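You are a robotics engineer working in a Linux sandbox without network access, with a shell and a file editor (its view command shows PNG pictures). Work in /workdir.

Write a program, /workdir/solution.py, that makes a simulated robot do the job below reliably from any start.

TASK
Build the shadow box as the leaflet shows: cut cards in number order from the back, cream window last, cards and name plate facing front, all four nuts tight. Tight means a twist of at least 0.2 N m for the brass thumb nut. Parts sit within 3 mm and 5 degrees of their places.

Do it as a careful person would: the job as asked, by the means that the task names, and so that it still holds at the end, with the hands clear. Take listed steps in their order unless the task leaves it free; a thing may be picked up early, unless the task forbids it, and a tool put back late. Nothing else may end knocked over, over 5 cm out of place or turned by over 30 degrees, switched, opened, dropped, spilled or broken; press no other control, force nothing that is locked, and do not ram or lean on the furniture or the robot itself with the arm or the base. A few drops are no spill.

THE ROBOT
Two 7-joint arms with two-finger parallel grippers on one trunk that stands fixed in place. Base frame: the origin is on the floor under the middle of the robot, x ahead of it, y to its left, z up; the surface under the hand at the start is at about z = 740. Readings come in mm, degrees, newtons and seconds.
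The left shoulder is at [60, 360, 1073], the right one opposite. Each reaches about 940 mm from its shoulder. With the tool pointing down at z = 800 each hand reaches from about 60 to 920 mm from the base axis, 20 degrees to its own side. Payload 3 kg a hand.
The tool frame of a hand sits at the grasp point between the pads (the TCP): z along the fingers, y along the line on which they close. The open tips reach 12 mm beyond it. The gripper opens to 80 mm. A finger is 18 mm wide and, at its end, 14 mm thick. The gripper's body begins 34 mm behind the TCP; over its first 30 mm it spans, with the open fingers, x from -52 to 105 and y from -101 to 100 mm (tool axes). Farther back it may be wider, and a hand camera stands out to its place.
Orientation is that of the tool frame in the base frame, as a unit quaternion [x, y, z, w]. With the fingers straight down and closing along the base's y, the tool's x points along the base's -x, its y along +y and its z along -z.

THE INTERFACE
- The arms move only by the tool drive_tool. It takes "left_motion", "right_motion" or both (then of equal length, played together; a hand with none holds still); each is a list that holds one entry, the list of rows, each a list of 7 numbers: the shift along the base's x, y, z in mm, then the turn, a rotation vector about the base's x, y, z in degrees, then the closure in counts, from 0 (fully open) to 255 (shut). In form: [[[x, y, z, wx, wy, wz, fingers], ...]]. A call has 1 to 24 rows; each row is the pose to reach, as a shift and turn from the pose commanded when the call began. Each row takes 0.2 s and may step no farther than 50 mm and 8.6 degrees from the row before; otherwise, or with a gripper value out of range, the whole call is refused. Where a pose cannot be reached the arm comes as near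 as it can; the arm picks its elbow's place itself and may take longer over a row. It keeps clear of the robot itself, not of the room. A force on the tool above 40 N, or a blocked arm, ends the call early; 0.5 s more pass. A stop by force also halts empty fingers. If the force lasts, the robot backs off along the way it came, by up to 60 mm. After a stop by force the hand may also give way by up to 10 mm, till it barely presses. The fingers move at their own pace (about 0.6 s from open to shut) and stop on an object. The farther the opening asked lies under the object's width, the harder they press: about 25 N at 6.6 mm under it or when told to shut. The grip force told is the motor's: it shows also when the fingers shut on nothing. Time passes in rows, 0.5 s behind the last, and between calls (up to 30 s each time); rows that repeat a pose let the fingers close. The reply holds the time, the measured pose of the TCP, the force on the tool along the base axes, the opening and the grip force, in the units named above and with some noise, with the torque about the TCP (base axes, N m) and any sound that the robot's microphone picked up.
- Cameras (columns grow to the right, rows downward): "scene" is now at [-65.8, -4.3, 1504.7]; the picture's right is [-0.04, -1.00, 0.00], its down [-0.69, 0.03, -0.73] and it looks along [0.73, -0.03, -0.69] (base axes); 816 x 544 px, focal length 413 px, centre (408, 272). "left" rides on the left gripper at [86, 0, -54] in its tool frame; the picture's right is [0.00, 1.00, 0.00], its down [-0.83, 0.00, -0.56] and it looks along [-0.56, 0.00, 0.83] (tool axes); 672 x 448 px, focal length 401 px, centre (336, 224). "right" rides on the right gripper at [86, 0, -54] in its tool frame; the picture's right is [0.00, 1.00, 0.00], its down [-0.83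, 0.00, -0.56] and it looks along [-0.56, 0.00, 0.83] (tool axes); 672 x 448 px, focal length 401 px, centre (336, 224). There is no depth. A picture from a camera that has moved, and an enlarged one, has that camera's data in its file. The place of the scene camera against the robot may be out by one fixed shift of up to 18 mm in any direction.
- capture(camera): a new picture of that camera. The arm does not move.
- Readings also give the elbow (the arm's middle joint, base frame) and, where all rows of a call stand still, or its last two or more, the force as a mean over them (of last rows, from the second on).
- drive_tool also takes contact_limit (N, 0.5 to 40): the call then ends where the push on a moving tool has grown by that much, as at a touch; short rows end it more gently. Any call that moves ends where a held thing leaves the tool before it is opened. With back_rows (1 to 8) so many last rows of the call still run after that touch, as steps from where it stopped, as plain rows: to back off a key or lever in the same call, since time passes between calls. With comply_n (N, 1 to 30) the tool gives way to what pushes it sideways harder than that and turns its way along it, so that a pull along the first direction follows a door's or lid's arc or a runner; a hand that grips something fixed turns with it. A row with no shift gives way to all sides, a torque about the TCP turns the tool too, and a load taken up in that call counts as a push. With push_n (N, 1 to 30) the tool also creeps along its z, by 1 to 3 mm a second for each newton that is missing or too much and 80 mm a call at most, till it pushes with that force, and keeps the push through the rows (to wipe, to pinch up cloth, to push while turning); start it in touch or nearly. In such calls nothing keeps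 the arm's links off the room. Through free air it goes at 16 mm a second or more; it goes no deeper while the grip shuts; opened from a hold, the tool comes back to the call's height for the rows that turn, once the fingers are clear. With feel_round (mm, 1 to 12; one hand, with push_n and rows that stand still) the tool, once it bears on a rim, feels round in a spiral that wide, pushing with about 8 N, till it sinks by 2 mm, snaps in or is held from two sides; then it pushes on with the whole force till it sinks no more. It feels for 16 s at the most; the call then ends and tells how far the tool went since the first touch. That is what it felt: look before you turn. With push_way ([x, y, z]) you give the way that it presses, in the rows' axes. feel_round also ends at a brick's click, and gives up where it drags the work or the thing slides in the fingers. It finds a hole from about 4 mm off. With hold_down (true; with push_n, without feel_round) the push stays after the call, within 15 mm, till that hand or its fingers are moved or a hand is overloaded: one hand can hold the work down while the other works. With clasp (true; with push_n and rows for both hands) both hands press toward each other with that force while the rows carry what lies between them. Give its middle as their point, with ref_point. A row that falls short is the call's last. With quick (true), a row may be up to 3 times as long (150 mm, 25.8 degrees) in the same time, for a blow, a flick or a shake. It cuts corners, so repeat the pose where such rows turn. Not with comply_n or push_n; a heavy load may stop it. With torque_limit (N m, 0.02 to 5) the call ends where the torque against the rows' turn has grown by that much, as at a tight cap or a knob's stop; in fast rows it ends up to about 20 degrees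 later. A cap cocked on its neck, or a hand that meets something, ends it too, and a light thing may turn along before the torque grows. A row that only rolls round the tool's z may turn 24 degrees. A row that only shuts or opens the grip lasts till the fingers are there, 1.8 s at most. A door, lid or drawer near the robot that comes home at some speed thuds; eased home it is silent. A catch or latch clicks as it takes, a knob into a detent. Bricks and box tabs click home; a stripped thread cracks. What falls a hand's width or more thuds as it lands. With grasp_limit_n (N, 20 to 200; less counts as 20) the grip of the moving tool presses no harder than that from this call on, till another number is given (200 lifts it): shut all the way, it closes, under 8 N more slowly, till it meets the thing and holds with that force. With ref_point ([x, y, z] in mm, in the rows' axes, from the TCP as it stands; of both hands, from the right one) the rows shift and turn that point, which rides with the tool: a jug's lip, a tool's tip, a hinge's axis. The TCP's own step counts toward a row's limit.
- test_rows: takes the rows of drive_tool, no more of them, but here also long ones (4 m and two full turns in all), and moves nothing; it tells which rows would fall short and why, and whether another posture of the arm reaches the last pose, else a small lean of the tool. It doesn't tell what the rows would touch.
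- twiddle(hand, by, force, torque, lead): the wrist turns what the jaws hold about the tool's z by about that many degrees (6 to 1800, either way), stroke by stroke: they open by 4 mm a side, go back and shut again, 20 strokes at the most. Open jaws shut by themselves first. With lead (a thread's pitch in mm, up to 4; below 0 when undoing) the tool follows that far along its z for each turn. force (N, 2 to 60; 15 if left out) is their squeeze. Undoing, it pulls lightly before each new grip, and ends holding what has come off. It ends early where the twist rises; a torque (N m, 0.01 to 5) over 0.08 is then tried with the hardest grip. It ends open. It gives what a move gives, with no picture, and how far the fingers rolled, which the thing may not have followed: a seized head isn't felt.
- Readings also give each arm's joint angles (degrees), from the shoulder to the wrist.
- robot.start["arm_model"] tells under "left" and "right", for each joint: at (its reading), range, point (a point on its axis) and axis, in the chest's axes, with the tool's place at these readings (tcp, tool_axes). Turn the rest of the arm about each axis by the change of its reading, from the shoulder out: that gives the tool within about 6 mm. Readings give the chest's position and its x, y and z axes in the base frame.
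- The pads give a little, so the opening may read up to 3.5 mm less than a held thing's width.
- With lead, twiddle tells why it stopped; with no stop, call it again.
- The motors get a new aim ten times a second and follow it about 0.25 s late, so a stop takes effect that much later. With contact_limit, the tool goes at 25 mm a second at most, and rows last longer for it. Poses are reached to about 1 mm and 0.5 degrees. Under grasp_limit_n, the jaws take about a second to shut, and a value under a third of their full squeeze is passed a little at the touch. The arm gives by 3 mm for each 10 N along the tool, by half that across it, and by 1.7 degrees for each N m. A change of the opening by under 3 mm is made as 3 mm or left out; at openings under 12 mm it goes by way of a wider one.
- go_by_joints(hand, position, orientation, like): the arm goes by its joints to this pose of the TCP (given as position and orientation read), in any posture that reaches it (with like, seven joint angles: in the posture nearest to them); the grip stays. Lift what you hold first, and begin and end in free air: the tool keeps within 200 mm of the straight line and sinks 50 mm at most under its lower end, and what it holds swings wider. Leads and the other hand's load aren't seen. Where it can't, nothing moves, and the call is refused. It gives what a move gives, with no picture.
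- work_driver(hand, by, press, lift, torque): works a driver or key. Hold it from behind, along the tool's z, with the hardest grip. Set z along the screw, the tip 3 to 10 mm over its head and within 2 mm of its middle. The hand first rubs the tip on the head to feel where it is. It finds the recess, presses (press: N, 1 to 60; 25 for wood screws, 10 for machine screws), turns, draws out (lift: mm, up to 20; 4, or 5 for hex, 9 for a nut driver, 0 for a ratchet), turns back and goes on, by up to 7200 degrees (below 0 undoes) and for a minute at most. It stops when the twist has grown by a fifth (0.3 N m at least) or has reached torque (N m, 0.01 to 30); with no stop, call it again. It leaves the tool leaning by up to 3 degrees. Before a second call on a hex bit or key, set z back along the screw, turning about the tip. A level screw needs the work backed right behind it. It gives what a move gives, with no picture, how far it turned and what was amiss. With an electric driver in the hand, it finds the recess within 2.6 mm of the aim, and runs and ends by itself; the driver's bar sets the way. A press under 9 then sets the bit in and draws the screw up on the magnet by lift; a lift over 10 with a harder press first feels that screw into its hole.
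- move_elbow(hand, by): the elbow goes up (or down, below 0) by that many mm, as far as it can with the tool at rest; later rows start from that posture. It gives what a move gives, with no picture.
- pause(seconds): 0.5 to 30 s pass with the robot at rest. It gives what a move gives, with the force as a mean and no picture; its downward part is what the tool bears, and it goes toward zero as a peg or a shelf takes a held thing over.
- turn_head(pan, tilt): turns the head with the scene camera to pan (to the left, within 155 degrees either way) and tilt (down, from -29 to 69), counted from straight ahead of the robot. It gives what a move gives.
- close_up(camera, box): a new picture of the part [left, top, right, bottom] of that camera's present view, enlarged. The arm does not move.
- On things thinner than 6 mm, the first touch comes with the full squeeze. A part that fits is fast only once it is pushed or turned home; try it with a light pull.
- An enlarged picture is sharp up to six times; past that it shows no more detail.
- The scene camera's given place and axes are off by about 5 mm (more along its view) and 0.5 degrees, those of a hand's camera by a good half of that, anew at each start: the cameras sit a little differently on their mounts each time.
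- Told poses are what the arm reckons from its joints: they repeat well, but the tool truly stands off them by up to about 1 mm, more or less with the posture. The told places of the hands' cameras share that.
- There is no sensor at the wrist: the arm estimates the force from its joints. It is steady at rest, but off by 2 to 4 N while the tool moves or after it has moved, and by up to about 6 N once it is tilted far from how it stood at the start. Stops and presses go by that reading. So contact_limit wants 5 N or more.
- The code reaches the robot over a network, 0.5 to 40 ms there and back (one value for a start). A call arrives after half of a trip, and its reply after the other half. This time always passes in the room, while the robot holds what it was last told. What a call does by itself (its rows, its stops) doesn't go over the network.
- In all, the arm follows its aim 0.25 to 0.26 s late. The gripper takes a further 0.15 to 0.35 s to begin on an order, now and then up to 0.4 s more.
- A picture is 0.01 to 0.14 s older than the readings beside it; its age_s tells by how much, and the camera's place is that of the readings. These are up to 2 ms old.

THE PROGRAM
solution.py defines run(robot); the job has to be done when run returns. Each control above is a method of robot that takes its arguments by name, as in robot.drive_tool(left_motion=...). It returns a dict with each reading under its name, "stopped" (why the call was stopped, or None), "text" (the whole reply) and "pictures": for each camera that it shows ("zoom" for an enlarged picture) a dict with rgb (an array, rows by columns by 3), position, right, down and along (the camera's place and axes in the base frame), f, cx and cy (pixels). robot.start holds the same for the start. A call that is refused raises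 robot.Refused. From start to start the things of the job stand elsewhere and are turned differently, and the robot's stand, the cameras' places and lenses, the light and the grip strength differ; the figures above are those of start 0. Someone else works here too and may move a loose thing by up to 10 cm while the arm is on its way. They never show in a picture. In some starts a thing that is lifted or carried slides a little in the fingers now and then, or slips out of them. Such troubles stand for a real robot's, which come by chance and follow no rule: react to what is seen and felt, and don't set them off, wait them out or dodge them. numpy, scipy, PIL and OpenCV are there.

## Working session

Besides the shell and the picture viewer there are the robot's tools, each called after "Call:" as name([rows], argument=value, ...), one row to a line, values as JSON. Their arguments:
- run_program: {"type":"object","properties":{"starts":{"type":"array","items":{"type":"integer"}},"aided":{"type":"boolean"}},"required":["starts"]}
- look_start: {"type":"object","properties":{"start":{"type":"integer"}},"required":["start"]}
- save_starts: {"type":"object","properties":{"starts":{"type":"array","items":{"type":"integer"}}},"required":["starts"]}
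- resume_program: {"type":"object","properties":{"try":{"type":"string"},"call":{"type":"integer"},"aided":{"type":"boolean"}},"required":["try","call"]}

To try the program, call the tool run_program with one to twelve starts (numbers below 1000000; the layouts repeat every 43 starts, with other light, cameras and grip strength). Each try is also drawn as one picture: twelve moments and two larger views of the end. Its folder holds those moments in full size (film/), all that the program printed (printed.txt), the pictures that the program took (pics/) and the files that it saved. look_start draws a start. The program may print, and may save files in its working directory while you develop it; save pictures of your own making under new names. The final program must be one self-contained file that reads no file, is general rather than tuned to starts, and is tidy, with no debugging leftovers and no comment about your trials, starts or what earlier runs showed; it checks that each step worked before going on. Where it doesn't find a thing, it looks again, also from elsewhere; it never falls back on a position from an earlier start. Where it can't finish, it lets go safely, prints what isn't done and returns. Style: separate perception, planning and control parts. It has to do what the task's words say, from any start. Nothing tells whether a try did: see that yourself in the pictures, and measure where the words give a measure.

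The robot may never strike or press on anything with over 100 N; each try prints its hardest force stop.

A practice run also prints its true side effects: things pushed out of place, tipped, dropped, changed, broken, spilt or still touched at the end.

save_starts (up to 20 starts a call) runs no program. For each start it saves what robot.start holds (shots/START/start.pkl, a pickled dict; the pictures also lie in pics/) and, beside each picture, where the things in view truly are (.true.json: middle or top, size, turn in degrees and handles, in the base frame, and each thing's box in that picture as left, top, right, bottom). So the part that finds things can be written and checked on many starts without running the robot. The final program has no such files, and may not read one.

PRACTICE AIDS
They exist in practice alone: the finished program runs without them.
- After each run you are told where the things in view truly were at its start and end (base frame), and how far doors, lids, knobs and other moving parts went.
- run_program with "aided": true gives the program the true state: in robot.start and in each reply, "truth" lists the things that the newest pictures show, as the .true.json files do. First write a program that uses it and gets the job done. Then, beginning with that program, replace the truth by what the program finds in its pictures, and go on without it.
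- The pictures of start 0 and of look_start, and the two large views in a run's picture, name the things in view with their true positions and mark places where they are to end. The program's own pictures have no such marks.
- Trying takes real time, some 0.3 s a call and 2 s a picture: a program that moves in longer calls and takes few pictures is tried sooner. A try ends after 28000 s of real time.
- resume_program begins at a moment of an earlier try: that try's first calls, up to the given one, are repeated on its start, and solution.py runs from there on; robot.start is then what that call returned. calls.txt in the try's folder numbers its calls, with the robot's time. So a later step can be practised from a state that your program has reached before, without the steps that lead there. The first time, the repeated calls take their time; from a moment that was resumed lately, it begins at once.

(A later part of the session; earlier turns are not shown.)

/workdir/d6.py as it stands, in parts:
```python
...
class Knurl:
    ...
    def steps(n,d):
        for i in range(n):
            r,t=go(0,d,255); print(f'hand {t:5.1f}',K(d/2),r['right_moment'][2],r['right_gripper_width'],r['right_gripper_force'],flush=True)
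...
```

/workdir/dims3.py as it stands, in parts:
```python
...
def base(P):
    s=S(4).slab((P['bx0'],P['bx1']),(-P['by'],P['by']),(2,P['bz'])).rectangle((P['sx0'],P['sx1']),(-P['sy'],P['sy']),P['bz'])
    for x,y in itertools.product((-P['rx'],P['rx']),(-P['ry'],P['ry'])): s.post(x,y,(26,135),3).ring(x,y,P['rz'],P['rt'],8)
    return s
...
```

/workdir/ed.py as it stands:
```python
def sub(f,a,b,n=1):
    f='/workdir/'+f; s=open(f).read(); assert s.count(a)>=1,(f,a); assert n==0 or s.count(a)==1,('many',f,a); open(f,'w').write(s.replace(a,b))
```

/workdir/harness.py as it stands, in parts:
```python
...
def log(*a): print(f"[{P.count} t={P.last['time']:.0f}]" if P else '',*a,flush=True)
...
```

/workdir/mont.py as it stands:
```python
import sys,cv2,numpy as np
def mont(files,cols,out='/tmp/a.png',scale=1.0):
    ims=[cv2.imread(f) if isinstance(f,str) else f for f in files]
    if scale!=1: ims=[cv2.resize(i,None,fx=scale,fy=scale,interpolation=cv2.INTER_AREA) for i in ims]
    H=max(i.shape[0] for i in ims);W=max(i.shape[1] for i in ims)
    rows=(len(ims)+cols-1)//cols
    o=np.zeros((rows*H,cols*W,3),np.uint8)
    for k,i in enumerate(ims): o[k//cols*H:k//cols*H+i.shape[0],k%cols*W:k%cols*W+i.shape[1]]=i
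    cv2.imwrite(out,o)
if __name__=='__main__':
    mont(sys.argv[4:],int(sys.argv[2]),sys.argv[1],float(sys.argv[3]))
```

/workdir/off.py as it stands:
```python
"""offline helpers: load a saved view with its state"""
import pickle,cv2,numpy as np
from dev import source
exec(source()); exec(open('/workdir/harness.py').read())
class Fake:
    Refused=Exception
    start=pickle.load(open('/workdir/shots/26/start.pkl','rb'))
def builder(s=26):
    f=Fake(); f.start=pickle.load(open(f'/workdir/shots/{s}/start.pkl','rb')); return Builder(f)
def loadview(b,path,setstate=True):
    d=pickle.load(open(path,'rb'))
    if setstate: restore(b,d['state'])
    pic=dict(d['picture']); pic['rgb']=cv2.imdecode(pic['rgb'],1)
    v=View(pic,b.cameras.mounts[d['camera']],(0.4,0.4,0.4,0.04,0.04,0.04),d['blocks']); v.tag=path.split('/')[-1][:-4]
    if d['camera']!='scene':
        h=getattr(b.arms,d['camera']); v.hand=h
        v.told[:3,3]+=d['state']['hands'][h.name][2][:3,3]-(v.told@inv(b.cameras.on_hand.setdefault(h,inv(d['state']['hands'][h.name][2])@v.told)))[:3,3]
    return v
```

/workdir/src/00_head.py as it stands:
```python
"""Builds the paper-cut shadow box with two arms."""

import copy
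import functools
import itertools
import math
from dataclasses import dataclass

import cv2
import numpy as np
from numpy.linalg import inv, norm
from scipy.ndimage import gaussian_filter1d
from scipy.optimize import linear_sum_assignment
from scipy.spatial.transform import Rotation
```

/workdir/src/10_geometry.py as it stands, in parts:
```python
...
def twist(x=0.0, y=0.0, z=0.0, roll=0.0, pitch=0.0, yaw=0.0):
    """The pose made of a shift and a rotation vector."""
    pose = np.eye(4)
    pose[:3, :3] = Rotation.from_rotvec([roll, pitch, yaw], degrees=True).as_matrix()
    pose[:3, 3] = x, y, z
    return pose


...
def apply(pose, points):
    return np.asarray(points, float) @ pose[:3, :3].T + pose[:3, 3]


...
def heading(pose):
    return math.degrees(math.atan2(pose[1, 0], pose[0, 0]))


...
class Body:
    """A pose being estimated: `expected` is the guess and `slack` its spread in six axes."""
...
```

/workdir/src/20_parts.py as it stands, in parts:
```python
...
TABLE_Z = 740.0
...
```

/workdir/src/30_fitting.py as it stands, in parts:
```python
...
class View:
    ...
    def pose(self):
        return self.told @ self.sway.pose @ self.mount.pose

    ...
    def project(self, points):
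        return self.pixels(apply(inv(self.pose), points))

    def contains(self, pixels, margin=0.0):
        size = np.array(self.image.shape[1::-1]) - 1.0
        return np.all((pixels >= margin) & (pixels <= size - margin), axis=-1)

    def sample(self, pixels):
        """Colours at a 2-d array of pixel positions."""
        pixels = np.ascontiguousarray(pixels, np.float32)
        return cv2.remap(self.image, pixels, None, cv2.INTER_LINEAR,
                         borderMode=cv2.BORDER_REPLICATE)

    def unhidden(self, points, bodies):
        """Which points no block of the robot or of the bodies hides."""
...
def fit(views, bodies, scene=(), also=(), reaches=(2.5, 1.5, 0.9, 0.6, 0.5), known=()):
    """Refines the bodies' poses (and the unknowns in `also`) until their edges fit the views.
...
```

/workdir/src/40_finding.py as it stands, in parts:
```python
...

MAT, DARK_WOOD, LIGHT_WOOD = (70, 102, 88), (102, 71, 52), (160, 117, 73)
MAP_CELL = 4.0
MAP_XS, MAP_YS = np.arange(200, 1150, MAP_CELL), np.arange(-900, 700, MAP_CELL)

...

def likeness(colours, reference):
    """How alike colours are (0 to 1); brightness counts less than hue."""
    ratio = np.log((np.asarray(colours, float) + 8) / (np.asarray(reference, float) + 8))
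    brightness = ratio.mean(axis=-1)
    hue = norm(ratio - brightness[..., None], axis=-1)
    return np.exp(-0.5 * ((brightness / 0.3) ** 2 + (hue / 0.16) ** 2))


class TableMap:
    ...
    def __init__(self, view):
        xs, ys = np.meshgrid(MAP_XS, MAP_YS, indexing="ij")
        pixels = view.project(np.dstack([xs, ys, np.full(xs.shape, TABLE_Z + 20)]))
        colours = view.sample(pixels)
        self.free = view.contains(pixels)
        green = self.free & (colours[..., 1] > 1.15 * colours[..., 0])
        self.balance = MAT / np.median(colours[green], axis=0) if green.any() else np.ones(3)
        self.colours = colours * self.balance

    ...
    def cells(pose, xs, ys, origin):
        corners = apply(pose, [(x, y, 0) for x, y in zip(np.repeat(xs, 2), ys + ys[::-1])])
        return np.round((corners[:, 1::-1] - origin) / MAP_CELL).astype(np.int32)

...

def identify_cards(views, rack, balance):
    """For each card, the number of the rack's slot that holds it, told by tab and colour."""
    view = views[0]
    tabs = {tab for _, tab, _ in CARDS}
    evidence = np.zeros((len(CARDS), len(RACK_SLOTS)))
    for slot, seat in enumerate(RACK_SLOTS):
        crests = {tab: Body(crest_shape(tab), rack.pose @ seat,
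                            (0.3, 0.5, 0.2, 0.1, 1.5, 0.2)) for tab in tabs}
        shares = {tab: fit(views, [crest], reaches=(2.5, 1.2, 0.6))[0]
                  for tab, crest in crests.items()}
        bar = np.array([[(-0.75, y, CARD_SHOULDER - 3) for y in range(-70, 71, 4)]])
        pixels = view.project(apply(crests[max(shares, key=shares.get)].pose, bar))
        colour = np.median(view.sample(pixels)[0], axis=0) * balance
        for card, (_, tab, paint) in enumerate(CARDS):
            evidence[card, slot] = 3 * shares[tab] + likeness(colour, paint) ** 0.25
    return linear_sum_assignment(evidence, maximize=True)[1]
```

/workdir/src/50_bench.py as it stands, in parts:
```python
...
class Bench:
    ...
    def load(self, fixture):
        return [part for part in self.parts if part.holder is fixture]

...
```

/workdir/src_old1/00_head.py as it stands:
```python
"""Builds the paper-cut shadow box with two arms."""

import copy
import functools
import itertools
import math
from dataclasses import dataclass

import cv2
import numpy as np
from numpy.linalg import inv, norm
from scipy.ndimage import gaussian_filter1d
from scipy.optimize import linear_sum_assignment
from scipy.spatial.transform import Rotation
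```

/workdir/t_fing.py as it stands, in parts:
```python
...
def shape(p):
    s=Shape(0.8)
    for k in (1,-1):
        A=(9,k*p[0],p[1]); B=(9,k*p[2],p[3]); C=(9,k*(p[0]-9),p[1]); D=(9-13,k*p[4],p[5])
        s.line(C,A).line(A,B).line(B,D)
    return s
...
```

```bash
cd /workdir; cp -r src src_old2; python3 - <<'E'
from ed import sub
sub('src/40_finding.py','''def likeness(colours, reference):
    """How alike colours are (0 to 1); brightness counts less than hue."""
    ratio = np.log((np.asarray(colours, float) + 8) / (np.asarray(reference, float) + 8))
    brightness = ratio.mean(axis=-1)
    hue = norm(ratio - brightness[..., None], axis=-1)
    return np.exp(-0.5 * ((brightness / 0.3) ** 2 + (hue / 0.16) ** 2))
''','''def likeness(colours, reference, shading=0.3):
    """How alike colours are (0 to 1); brightness counts less than hue."""
    ratio = np.log((np.asarray(colours, float) + 8) / (np.asarray(reference, float) + 8))
    brightness = ratio.mean(axis=-1)
    hue = norm(ratio - brightness[..., None], axis=-1)
    return np.exp(-0.5 * ((brightness / shading) ** 2 + (hue / 0.16) ** 2))


def mat_balance(colours):
    """The gains that give the mat, which is the green among these colours, its own colour."""
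    green = colours[colours[..., 1] > 1.15 * colours[..., 0]]
    return MAT / np.median(green, axis=0) if len(green) else np.ones(3)
''')
sub('src/40_finding.py','''        green = self.free & (colours[..., 1] > 1.15 * colours[..., 0])
        self.balance = MAT / np.median(colours[green], axis=0) if green.any() else np.ones(3)
''','''        self.balance = mat_balance(colours[self.free])
''')
sub('src/40_finding.py','''MAT, DARK_WOOD, LIGHT_WOOD = (70, 102, 88), (102, 71, 52), (160, 117, 73)
''','''MAT, DARK_WOOD, LIGHT_WOOD, IVORY = (70, 102, 88), (102, 71, 52), (160, 117, 73), (170, 165, 150)
''')
sub('src/40_finding.py','''def identify_cards(''','''class ColourVolume:
    """For the cells of the room over a spot, how far the views agree that they hold a colour."""

    CELL = 5.0

    def __init__(self, views, colour, spot, scene):
        self.corner = np.array([spot[0] - SEARCH_REACH, spot[1] - SEARCH_REACH, TABLE_Z])
        size = np.array([2 * SEARCH_REACH, 2 * SEARCH_REACH, 200.0]) // self.CELL
        self.cells = self.corner + self.CELL * np.indices(size.astype(int)).transpose(1, 2, 3, 0)
        votes = 0.0
        for view in views:
            pixels = view.project(self.cells).reshape(len(self.cells), -1, 2)
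            alike = likeness(view.sample(pixels) * mat_balance(view.image), colour, 0.6).ravel()
            seen = view.contains(pixels).ravel() & view.unhidden(self.cells.reshape(-1, 3), scene)
            votes += seen * (np.minimum(alike, 0.75) - 0.6)
        self.votes = votes.reshape(self.cells.shape[:3])
        self.votes[:, :, 0] = self.votes.min()

    def fill(self, half_size):
        """The pose of the box that holds the most votes, bred from random poses."""
        random = np.random.default_rng(0)
        points = np.array(list(itertools.product(
            *[np.linspace(-half, half, max(2, round(half / 9))) for half in half_size])))
        places = random.choice(self.cells[self.votes >= np.quantile(self.votes, 0.98)], 20000)
        turns = Rotation.from_quat(random.normal(size=(len(places), 4)))
        for spread in np.geomspace(14, 1, 12):
            moved = places[:, None] + points @ turns.as_matrix().transpose(0, 2, 1)
            index = np.moveaxis((moved - self.corner) / self.CELL, -1, 0)
            ranks = np.argsort(-map_coordinates(self.votes, index, order=1, mode="nearest").sum(1))
            parents = np.repeat(ranks[:200], 25)
            noise = random.normal(0, spread, (2, len(parents), 3))
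            noise[:, ::25] = 0
            places = places[parents] + noise[0]
            turns = turns[parents] * Rotation.from_rotvec(noise[1], degrees=True)
        return twist(*places[0], *turns[0].as_rotvec(degrees=True))


def identify_cards(''')
sub('src/40_finding.py','''MAP_CELL = 4.0
''','''SEARCH_REACH = 260.0
MAP_CELL = 4.0
''')
sub('src/00_head.py','import gaussian_filter1d','import gaussian_filter1d, map_coordinates')
E
cat > t_h1.py <<'E'
from off import *
import glob,time
from mont import mont
np.set_printoptions(precision=1,suppress=True)
ims=[]
for s in (0,5,9,15,20,25,27,36):
  for i in (0,1):
    b=builder(s); d=f'runs/045_start{s}'; D=pickle.load(open(f'{d}/drop{i}.pkl','rb'))
    views=[loadview(b,f'{d}/v/{t}.pkl') for t in D['views']]; part=b.steps[i].part
    t=min([t for t in D['truth'] if 'side' in t['name'] and (t['centre'][1]>b.bench.base.pose[1,3])==(i==0)],key=lambda t:0)
    scene=[x for x in b.bench.things if x is not part and not x.lost]; t0=time.time()
    V=ColourVolume(views,IVORY,np.array(t['centre'])+(40,-30,0),scene); t1=time.time()
    box=V.fill((75,12,56)); t2=time.time(); res=[]
    for flip in (twist(),twist(yaw=180),twist(roll=180),twist(pitch=180)):
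        body=Body(part.shape,box@flip@twist(0,3,-56),(5,5,5,4,4,4))
        sh,=fit(views,[body],scene,(),(6,4,2.5,1.5,0.9,0.6)); res.append((sh,body))
    res.sort(key=lambda r:-r[0]); body=res[0][1]
    c=apply(body.pose,(0,-3,56))
    print(s,i,t['centre'],t['yaw'],t['tilt'],'box',box[:3,3]-t['centre'],'fit',c-t['centre'],'tilt',round(np.degrees(np.arccos(body.pose[2,2]))),'head',round(heading(body.pose)),[round(float(r[0]),2) for r in res],f'{t1-t0:.0f}s {t2-t1:.0f}s {time.time()-t2:.0f}s',flush=True)
E
python3 t_h1.py
```

```text
0 0 [695.0, 98.0, 765.0] -90.0 104 box [152.3   8.1  35.2] fit [152.9   8.1  35.4] tilt 148 head -89 [0.59, 0.51, 0.4, 0.4] 8s 1s 0s
0 1 [572.0, -296.0, 813.0] -96.0 14 box [ 223.7 -372.9   -5. ] fit [ 221.5 -377.4   -9.5] tilt 93 head -88 [0.04, 0.04, 0.03, 0.02] 8s 1s 0s
5 0 [748.0, 122.0, 816.0] 90.0 6 box [136.4 -60.1   4.3] fit [138.6 -58.7   3.5] tilt 134 head -73 [0.57, 0.55, 0.52, 0.49] 8s 1s 0s
5 1 [527.0, -347.0, 815.0] -90.0 90 box [ 280.  -377.9   -2.8] fit [ 279.3 -377.8   -2. ] tilt 88 head -138 [0.15, 0.14, 0.13, 0.12] 8s 1s 0s
9 0 [541.0, 32.0, 770.0] 0.0 86 box [371.5 -68.3  82.3] fit [371.7 -68.8  82.2] tilt 171 head 0 [0.38, 0.36, 0.35, 0.35] 8s 1s 0s
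9 1 [688.0, -515.0, 820.0] -91.0 5 box [ 125.8 -219.9    9.8] fit [ 122.  -217.1    8.3] tilt 79 head 111 [0.35, 0.34, 0.33, 0.32] 8s 1s 0s
15 0 [685.0, 88.0, 820.0] 90.0 19 box [369.9  61.8   3.6] fit [369.9  62.3   2.5] tilt 90 head 180 [0.27, 0.24, 0.23, 0.23] 8s 1s 0s
15 1 [703.0, -469.0, 819.0] -89.0 4 box [ 165.9 -231.2  -19.8] fit [ 162.3 -231.6  -27.1] tilt 148 head 180 [0.54, 0.4, 0.27, 0.15] 8s 1s 0s
20 0 [607.0, -30.0, 796.0] 66.0 0 box [344.7 -44.1 -38.2] fit [343.4 -44.9 -36.9] tilt 92 head 179 [0.44, 0.4, 0.39, 0.33] 8s 1s 0s
20 1 [440.0, -304.0, 796.0] -78.0 0 box [-22.   41.7  17.9] fit [-16.2  43.7  14.2] tilt 95 head 116 [0.35, 0.33, 0.21, 0.15] 8s 1s 0s
25 0 [656.0, -28.0, 815.0] 90.0 6 box [188.5 -42.  -17. ] fit [187.2 -40.  -16.2] tilt 128 head -95 [0.4, 0.39, 0.38, 0.36] 8s 1s 0s
25 1 [589.0, -614.0, 770.0] 90.0 110 box [  25.4 -172.9   54.1] fit [  31.6 -171.3   49.6] tilt 100 head -71 [0.11, 0.08, 0.08, 0.08] 8s 1s 0s
27 0 [645.0, 73.0, 816.0] 90.0 6 box [196.5 -66.3  19.6] fit [196.7 -66.2  19.6] tilt 68 head -18 [0.4, 0.4, 0.35, 0.34] 8s 1s 0s
27 1 [375.0, -239.0, 815.0] -86.0 90 box [-50.9  65.  -49.8] fit [-55.2  63.1 -53.1] tilt 90 head 136 [0.73, 0.69, 0.45, 0.29] 8s 1s 0s
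36 0 [537.0, 108.0, 776.0] 0.0 91 box [371.1  -1.1  93.6] fit [370.7  -0.8  93.9] tilt 170 head 0 [0.41, 0.37, 0.34, 0.33] 8s 1s 0s
36 1 [698.0, -419.0, 820.0] -90.0 4 box [ 133.  -230.1  -17.7] fit [ 131.4 -230.9  -23.5] tilt 148 head 180 [0.25, 0.23, 0.2, 0.18] 8s 1s 0s
```

```bash
cd /workdir && ls && wc -l src/* && diff -rq src src_old2
```

```text
__pycache__
build.py
d1.py
d2.py
d3.py
d4.py
d5.py
d6.py
d7.py
d8.py
d9.py
dev.py
dims.py
dims2.py
dims3.py
e1.py
e2.py
e3.py
e4.py
e5.py
ed.py
full.py
geo.py
harness.py
kin.py
knurl.py
knurl_dev.py
lib0.py
lib1.py
lint.py
mont.py
off.py
p1.py
p2.py
p3.py
p4.py
pics
quick.py
runs
shots
solution.py
src
src_old1
src_old2
start0
t1.py
t2.py
t3.py
t4.py
t_a.py
t_b.py
t_bot.py
t_c.py
t_c31.py
t_cal.py
t_cal2.py
t_col.py
t_disc.py
t_dv.py
t_el.py
t_find.py
t_fing.py
t_h0.py
t_h1.py
t_m.py
t_np.py
t_sl.py
t_sv.py
t_sv2.py
t_tr.py
t_tray.py
t_y.py
tab.py
   15 src/00_head.py
  151 src/10_geometry.py
  160 src/20_parts.py
  226 src/30_fitting.py
  130 src/40_finding.py
  276 src/50_bench.py
  314 src/60_planning.py
  195 src/70_control.py
  443 src/80_job.py
 1910 total
Files src/00_head.py and src_old2/00_head.py differ
Files src/40_finding.py and src_old2/40_finding.py differ
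```

```bash
cd /workdir && cat src/80_job*
```

```text
# ======================================================================================
# The job
# ======================================================================================

HEAD_AIMS = [(-8, 43), (-20, 40), (5, 46)]
ATTEMPTS = 6


class Builder:
    def __init__(self, robot):
        self.arms = Arms(robot)
        self.head_aims = itertools.cycle(HEAD_AIMS)
        self.start_afresh()
        self.to_do = [step.part.name for step in self.steps] + ["clearing up and the last check"]

    def start_afresh(self):
        self.cameras = Cameras(self.arms)
        self.bench = Bench()
        self.steps = plan_steps(self.bench, *self.arms.hands)
        self.rack_place = self.work_place = None
        self.towed = False

    # ---- The whole job -------------------------------------------------------------

    def build(self):
        self.persist(self.survey)
        self.persist(self.bring_base)
        for step in self.steps:
            self.persist(self.install, step)
            self.to_do.pop(0)
        self.persist(self.return_rack)
        self.persist(self.inspect)

    def persist(self, action, *arguments):
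        for attempt in range(1, ATTEMPTS + 1):
            try:
                return action(*arguments)
            except Setback as setback:
                if attempt == ATTEMPTS:
                    raise
                print(f"Trying again: {setback}.")
                self.back_off()

    def back_off(self):
        """Lifts the hands straight up; fingers that hold nothing open first."""
        arms = self.arms
        for hand in arms.hands:
            held = [step for step in self.steps if step.part.holder is hand]
            if held and not held[0].holds(hand.opening):
                held.pop().part.lose()
            if held:
                part = held[0].part
                part.predict()
                height = hand.aim[2, 3] + CLEAR_Z - part.pose[2, 3]
            else:
                height = HAND_CLEAR_Z
                if hand.closure == SHUT:
                    arms.grip({hand: min(hand.opening + 10, FULL_OPENING)})
            arms.follow({hand: between(hand.aim, raised(hand.aim, height), SLOW)})

    def park(self, *hands):
        for hand in hands:
            home = tool(380, 500 * hand.outward, 1000)
            if gap(hand.aim, home)[0] > 5:
                self.arms.travel(hand, HAND_CLEAR_Z, home)
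                self.arms.unwind(hand)

    def make_way_for(self, hand):
        self.park(*[other for other in self.arms.hands if other is not hand])

    # ---- Looking -------------------------------------------------------------------

    def look_round(self, hand, spot, yaws):
        """Pictures of a spot on the table from above, from several sides."""
        views = []
        for yaw in yaws:
            centre = twist(min(spot[0], 660), spot[1], 1000, yaw=-yaw * hand.outward)
            self.arms.move(hand, centre @ tool(-60))
            views.append(self.cameras.capture(hand))
        self.park(hand)
        return views

    def survey(self):
        """Finds the kit and lines the three cameras up with the arms."""
        self.start_afresh()
        arms, bench, cameras = self.arms, self.bench, self.cameras
        arms.grip({hand: FULL_OPENING for hand in arms.hands})
        self.park(*arms.hands)
        head_views = bench.discover(cameras, cameras.overview(*next(self.head_aims)))
        if head_views is None:
            raise Setback("the kit is not all in the head camera's view")
        hand_views, pads = [], []
        for hand, spot in ((arms.left, apply(bench.rack.pose, (-60, -90, 0))),
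                           (arms.right, apply(bench.tray.pose, (-100, 60, 0)))):
            hand_views += self.look_round(hand, spot, (-70, 0, 80, 160))
            pads += cameras.sight_pads(hand, hand_views[-4:])
        if bench.calibrate(head_views, hand_views, pads) < SEEN:
            raise Setback("the cameras do not agree on where the kit is")
        views = head_views + hand_views
        for part, share in zip(bench.parts, bench.measure(bench.parts, views)):
            if part in bench.nuts and share < CLEARLY_SEEN:
                share = max(share, bench.search_nut(part, views, share))
            if share < SEEN:
                raise Setback(f"the {part.name} is not to be seen")
        self.rack_place, self.work_place = bench.rack.pose, work_place(bench, self.steps)

    def find(self, fixture, views=()):
        """Brings a fixture's pose up to date, and searches for it if it has been moved."""
        bench = self.bench

        def seen_near(reach, turn):
            points = bench.outline(fixture, *bench.load(fixture))
            view = self.cameras.zoom(points, 0.5 * reach + 5)
            return bench.track(fixture, [view], reach, turn) >= SEEN

        if views and bench.track(fixture, views) >= SEEN or seen_near(9, 3):
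            return
        self.park(*[hand for hand in self.arms.hands if not bench.load(hand)])
        if not (seen_near(9, 3) or seen_near(120, 40)):
            raise Setback(f"the {fixture.name} is not to be seen")
        raise Setback(f"the {fixture.name} had to be searched for")

    def sight(self, step, hand, things, margin=12.0):
        """Measures a part and the things round it, from the hand and from the head."""
        bench = self.bench
        bench.predict()
        views = [self.cameras.zoom(bench.outline(step.part), margin), self.cameras.capture(hand)]
        self.find(next(thing for thing in things if thing in bench.fixtures), views)
        return bench.measure([step.part] + things, views)[0] >= SEEN

    def references(self):
        return [self.bench.base] + [side for side in self.bench.sides
                                    if side.holder is self.bench.base]

    def search(self, step):
        """Looks for a part that is not where it was thought to be."""
        bench, part, hand = self.bench, step.part, step.hand
        self.park(*self.arms.hands)
        spot = part.pose[:3, 3]
        views = [self.cameras.zoom([spot], 70)] + self.look_round(hand, spot, (0, 80))
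        part.lost = False
        part.put(*part.store)
        if bench.measure([part], views)[0] >= WELL_SEEN:
            return
        if bench.search_seat(part, views, step.seat, step.entry) >= WELL_SEEN:
            return
        part.put(TABLE, inv(TABLE.pose) @ twist(*spot), ON_PEG)
        if part in bench.nuts and bench.search_nut(part, views) >= SEEN:
            return
        part.lost = True
        raise Setback(f"the {part.name} is not to be found")

    # ---- Moving the base and the rack ----------------------------------------------

    def bring_base(self):
        """Drags the base by two of its rods to where both hands reach all of it."""
        arms, bench = self.arms, self.bench
        for _ in range(6):
            self.find(bench.base)
            distance, angle = gap(bench.base.pose, self.work_place)
            if distance < 10 and angle < 3:
                return
            route = [bench.base.pose] + base_route(bench, self.work_place)
            grasps, count = rod_grasps(*arms.hands, route, bool(bench.load(bench.base)))
            if count < 2:
                raise Setback("the base's rods are out of reach")
            self.drag_base(grasps, route[:count])
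        raise Setback("the base does not get to the work place")

    def base_astray(self):
        """Whether the base has been moved off the work place while its rods can still be held."""
        base = self.bench.base
        distance, angle = gap(base.pose, self.work_place)
        return (distance > 35 or angle > 12) and self.bench.top_plate.holder is not base

    def drag_base(self, grasps, route):
        arms, base = self.arms, self.bench.base
        for hand in grasps:
            arms.set_opening(hand, 40)
        arms.move_both({hand: shifted(base.pose @ grasp, z=70) for hand, grasp in grasps.items()})
        self.find(base, [self.cameras.capture(hand) for hand in grasps])
        if gap(base.pose, route[0])[0] > 4:
            return
        arms.move_both({hand: base.pose @ grasp for hand, grasp in grasps.items()}, SLOW)
        arms.grip({hand: 0 for hand in grasps})
        if all(2 < hand.opening < 8 for hand in grasps):
            arms.follow({hand: [pose @ grasp for pose in route] for hand, grasp in grasps.items()})
            self.bench.place(base, arms.left.pose @ inv(grasps[arms.left]))
        arms.grip({hand: 40 for hand in grasps})
        arms.move_both({hand: shifted(hand.aim, z=100) for hand in grasps})

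    def shove_rack(self, hands, grasp, goal, slack):
        """Sets the open fingers against the rack and slides it to `goal`."""
        arms, bench, rack = self.arms, self.bench, self.bench.rack
        start, end = rack.pose, goal @ twist(slack) @ grasp
        hands = [hand for hand in hands if reachable(hand, shifted(start @ grasp, z=140), end)]
        if not hands:
            raise Setback("the rack is out of reach")
        hand = hands[0]
        self.make_way_for(hand)
        arms.set_opening(hand, FULL_OPENING)
        arms.travel(hand, HAND_CLEAR_Z, shifted(start @ grasp, z=140))
        self.find(rack, [self.cameras.capture(hand)])
        if gap(rack.pose, start)[0] > 4:
            raise Setback("the rack has moved")
        arms.move(hand, shifted(rack.pose @ grasp, z=25), step=SLOW)
        if arms.feel(hand, [rack.pose @ grasp], 10) > 3:
            raise Setback("the fingers met something at the rack")
        arms.follow({hand: between(hand.aim, end, 3.0)}, lag=9.0)
        bench.place(rack, on_table(hand.pose @ inv(grasp) @ twist(-slack)))
        arms.move(hand, rack.pose @ twist(0.5 * slack) @ grasp)
        arms.move(hand, shifted(hand.aim, z=140), step=SLOW)
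        self.park(hand)
        self.find(rack)

    def tow_rack(self):
        """Pulls the rack forward by its empty pocket, until all its cards are within reach."""
        arms, rack = self.arms, self.bench.rack
        distance = towing_distance(rack, self.steps)
        if distance:
            goal = twist(*apply(rack.pose, (-distance - 18, 0, 0)), yaw=2)
            self.shove_rack((arms.right, arms.left), RACK_PULL, goal, -RACK_PLAY)

    def return_rack(self):
        rack = self.bench.rack
        self.find(rack)
        if self.towed and gap(rack.pose, self.rack_place)[0] > 15:
            self.shove_rack(self.arms.hands, RACK_PUSH, self.rack_place, RACK_PLAY)
            if gap(rack.pose, self.rack_place)[0] > 25:
                raise Setback("the rack is not back in its place")

    # ---- One part ------------------------------------------------------------------

    def install(self, step):
        """Takes a part into its seat, from wherever earlier attempts have left it."""
        part = step.part
        if self.base_astray() and not step.deliverable(self.bench):
            self.put_back(step)
            self.park(*self.arms.hands)
            self.bring_base()
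        if part.lost:
            self.search(step)
        on_base = part.holder is self.bench.base
        if on_base and step.threaded:
            self.reach_for(step)
        elif on_base and step.in_place():
            return
        else:
            if part.holder is not step.hand:
                self.lift(step, self.reach_for(step))
            self.aim(step)
            self.insert(step)
        if step.threaded:
            self.screw_down(step)
        self.let_go(step)
        if step.low_elbow:
            self.arms.move(step.hand, raised(step.hand.aim, HAND_CLEAR_Z), step=SLOW)
            self.arms.set_elbow(step.hand, HIGH_ELBOW)

    def reach_for(self, step):
        """Brings the open fingers round a part; gives the grasp."""
        arms, bench, part = self.arms, self.bench, step.part
        if step.choose_grasp(bench) is None and part in bench.cards:
            self.towed = True
            self.tow_rack()
        choice = step.choose_grasp(bench)
        if choice is None:
            raise Setback(f"the {part.name} is out of reach")
        step.hand, grasp = hand, _ = choice
        self.make_way_for(hand)
        arms.set_opening(hand, step.opening)
        _, look, gate = step.pick_poses(part.pose, grasp)
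        arms.travel(hand, HAND_CLEAR_Z, shifted(gate, z=HAND_CLEAR_Z - gate[2, 3]), look)
        fixture = bench.tray if part.holder is TABLE else part.holder
        if not self.sight(step, hand, [fixture] + step.neighbours(bench)):
            part.lost = True
            raise Setback(f"the {part.name} is not in its place")
        if self.make_room(step, grasp, 2.5):
            raise Setback(f"another card leaned against the {part.name}")
        approach = step.approach(bench, grasp)
        arms.move(hand, shifted(approach, z=22), step=SLOW)
        if arms.feel(hand, [approach], 8) > 2:
            self.make_room(step, grasp, 8.0)
            raise Setback(f"the fingers met something at the {part.name}")
        return grasp

    def make_room(self, step, grasp, room):
        """Tips a card that leans into the fingers' way aside; tells whether there was one."""
        arms, hand = self.arms, step.hand
        stroke = step.nudge(self.bench, grasp, room)
        if stroke:
            start, shift = stroke
            arms.move(hand, raised(hand.aim, start[2, 3] + 10), shifted(start, z=10), step=SLOW)
            arms.feel(hand, [start], 5)
            arms.follow({hand: between(hand.aim, hand.aim @ shift, 3.0)}, push_n=5)
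            hand.aim = hand.pose
        return bool(stroke)

    def lift(self, step, grasp):
        arms, part, hand = self.arms, step.part, step.hand
        level, _, gate = step.pick_poses(part.pose, grasp)
        arms.set_opening(hand, 0)
        arms.move(hand, step.centred(grasp))
        arms.grip({hand: 0})
        if not step.holds(hand.opening):
            arms.grip({hand: step.opening})
            raise Setback(f"the fingers missed the {part.name}")
        if part.holder is self.bench.base:
            gate = shifted(level, z=step.entry + 24)
        part.put(hand, inv(grasp), step.play)
        arms.move(hand, level, shifted(level, z=3), shifted(level, z=24), step=8)
        arms.move(hand, gate)

    def aim(self, step):
        """Holds the part over its seat, and measures both in the same pictures."""
        arms, bench, part, hand = self.arms, self.bench, step.part, step.hand
        hover = shifted(step.target(bench), z=step.entry + 10)
        way_in = raised(hover @ twist(-step.standoff), CLEAR_Z)
        poses = [pose @ inv(part.relative) for pose in (way_in, hover)]
        if step.low_elbow:
            arms.travel(hand, 0, poses.pop(0))
            arms.set_elbow(hand, LOW_ELBOW)
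            arms.move(hand, poses[0], step=SLOW)
        arms.travel(hand, 0, *poses)
        if not step.holds(hand.opening):
            raise Setback(f"the {part.name} has left the fingers")
        bench.predict()
        leads = apply(step.target(bench), step.leads)
        points = np.vstack([bench.outline(part), leads + (0, 0, step.entry - 15)])
        views = [self.cameras.zoom(points), self.cameras.capture(hand)]
        self.find(bench.base, views)
        if bench.measure([part] + self.references(), views)[0] < SEEN:
            raise Setback(f"the {part.name} is not to be seen in the fingers")

    def insert(self, step):
        """Lowers the part into its seat; a nut, onto the start of its thread."""
        arms, part, hand = self.arms, step.part, step.hand
        target = step.target(self.bench)
        path = step.way_in(target)
        arms.move(hand, path[0] @ inv(part.relative), step=SLOW)
        part.predict()
        miss = (apply(path[0], step.leads) - apply(part.pose, step.leads)).mean(axis=0)
        path = [shifted(pose, *np.round(miss[:2])) @ inv(part.relative) for pose in path]
        left = arms.feel(hand, path[:-1], 7)
        if left < 2 or step.stiff:
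            left = arms.feel(hand, path[-1:], step.seating_force)
        for _ in range(3):
            if left < 1.5 or not step.stiff:
                break
            arms.feel_round(hand)
            left = arms.feel(hand, [shifted(hand.aim, z=path[-1][2, 3] - hand.aim[2, 3])], 10)
        if hand.pose[2, 3] - path[-1][2, 3] > step.slack:
            raise Setback(f"the {part.name} does not go in")

    def screw_down(self, step):
        """Runs the nut between the fingers down its rod until it bites, and tightens it."""
        arms, part, hand, base = self.arms, step.part, step.hand, self.bench.base
        arms.grip({hand: 0})
        if not step.holds(hand.opening):
            raise Setback(f"the fingers missed the {part.name}")
        part.predict()
        part.put(base, inv(base.pose) @ part.pose, JUST_PLACED)
        strokes, roll, start = cinch_strokes(hand.squeeze), hand.roll, hand.pose
        lowest = (step.target(self.bench) @ step.grasps[0][1])[2, 3]
        turn = 360 * (part.relative[2, 3] - step.seat[2, 3]) / THREAD_PITCH
        seated = False
        for _ in range(8):
            rolled, stopped = arms.twiddle(hand, max(turn, 0) + 400, step.opening)
            turn -= rolled
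            level = lowest + max(turn, 0) / 360 * THREAD_PITCH
            arms.move(hand, shifted(hand.aim, z=level - hand.aim[2, 3]))
            seated = stopped and turn < 360
            if seated or turn < -1000:
                break
        for _ in range(strokes if seated else 0):
            arms.cinch(hand, step.opening)
        arms.roll(hand, roll - hand.roll)
        self.bench.place(base, shifted(base.pose, *(hand.pose - start)[:2, 3]))
        if not seated:
            raise Setback(f"the {part.name} does not get tight")

    def let_go(self, step):
        """Opens the fingers, rises and checks that the part sits in its place."""
        arms, bench, part, hand = self.arms, self.bench, step.part, step.hand
        arms.grip({hand: step.opening})
        part.put(bench.base, step.seat, JUST_PLACED)
        arms.move(hand, shifted(hand.aim, z=LOOK_HEIGHT), step=SLOW)
        others = [thing for thing in self.references() if thing is not part]
        if not self.sight(step, hand, others, margin=4):
            part.lost = True
            raise Setback(f"the {part.name} is not in its seat")
        if not step.in_place():
            raise Setback(f"the {part.name} is not home")
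        part.put(bench.base, part.relative, SEATED)

    def put_back(self, step):
        """Sets a part down where it was kept, if it is in the fingers."""
        arms, part, hand = self.arms, step.part, step.hand
        if part.holder is not hand:
            return
        holder, seat, _ = part.store
        place = upright(holder.pose @ seat)
        poses = [pose @ inv(part.relative)
                 for pose in (step.gate(place), shifted(place, z=24), place)]
        arms.travel(hand, 0, *poses[:2])
        arms.feel(hand, poses[2:], 6)
        arms.grip({hand: step.opening})
        part.put(*part.store)
        arms.move(hand, shifted(hand.aim, z=LOOK_HEIGHT), step=SLOW)

    # ---- The end -------------------------------------------------------------------

    def inspect(self):
        """Takes the hands away and checks the parts that show in the finished box."""
        bench = self.bench
        self.park(*self.arms.hands)
        self.find(bench.base)
        outer = bench.sides + [bench.name_plate, bench.top_plate] + bench.nuts
        view = self.cameras.zoom(bench.outline(bench.base, *outer))
        bench.measure([bench.base] + outer, [view])
        for step in self.steps:
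            if step.part in outer and not step.in_place():
                raise Setback(f"the {step.part.name} is not in its place")

    def give_up(self):
        """Sets what is held down where it was kept, and takes the hands away."""
        self.back_off()
        for step in self.steps:
            self.put_back(step)
        self.park(*self.arms.hands)


def run(robot):
    builder = Builder(robot)
    try:
        builder.build()
        print("The shadow box is built.")
    except Setback as setback:
        print(f"Stopped: {setback}. Not done: {', '.join(builder.to_do)}.")
        try:
            builder.give_up()
        except Setback as trouble:
            print(f"The hands could not be taken away: {trouble}.")
```

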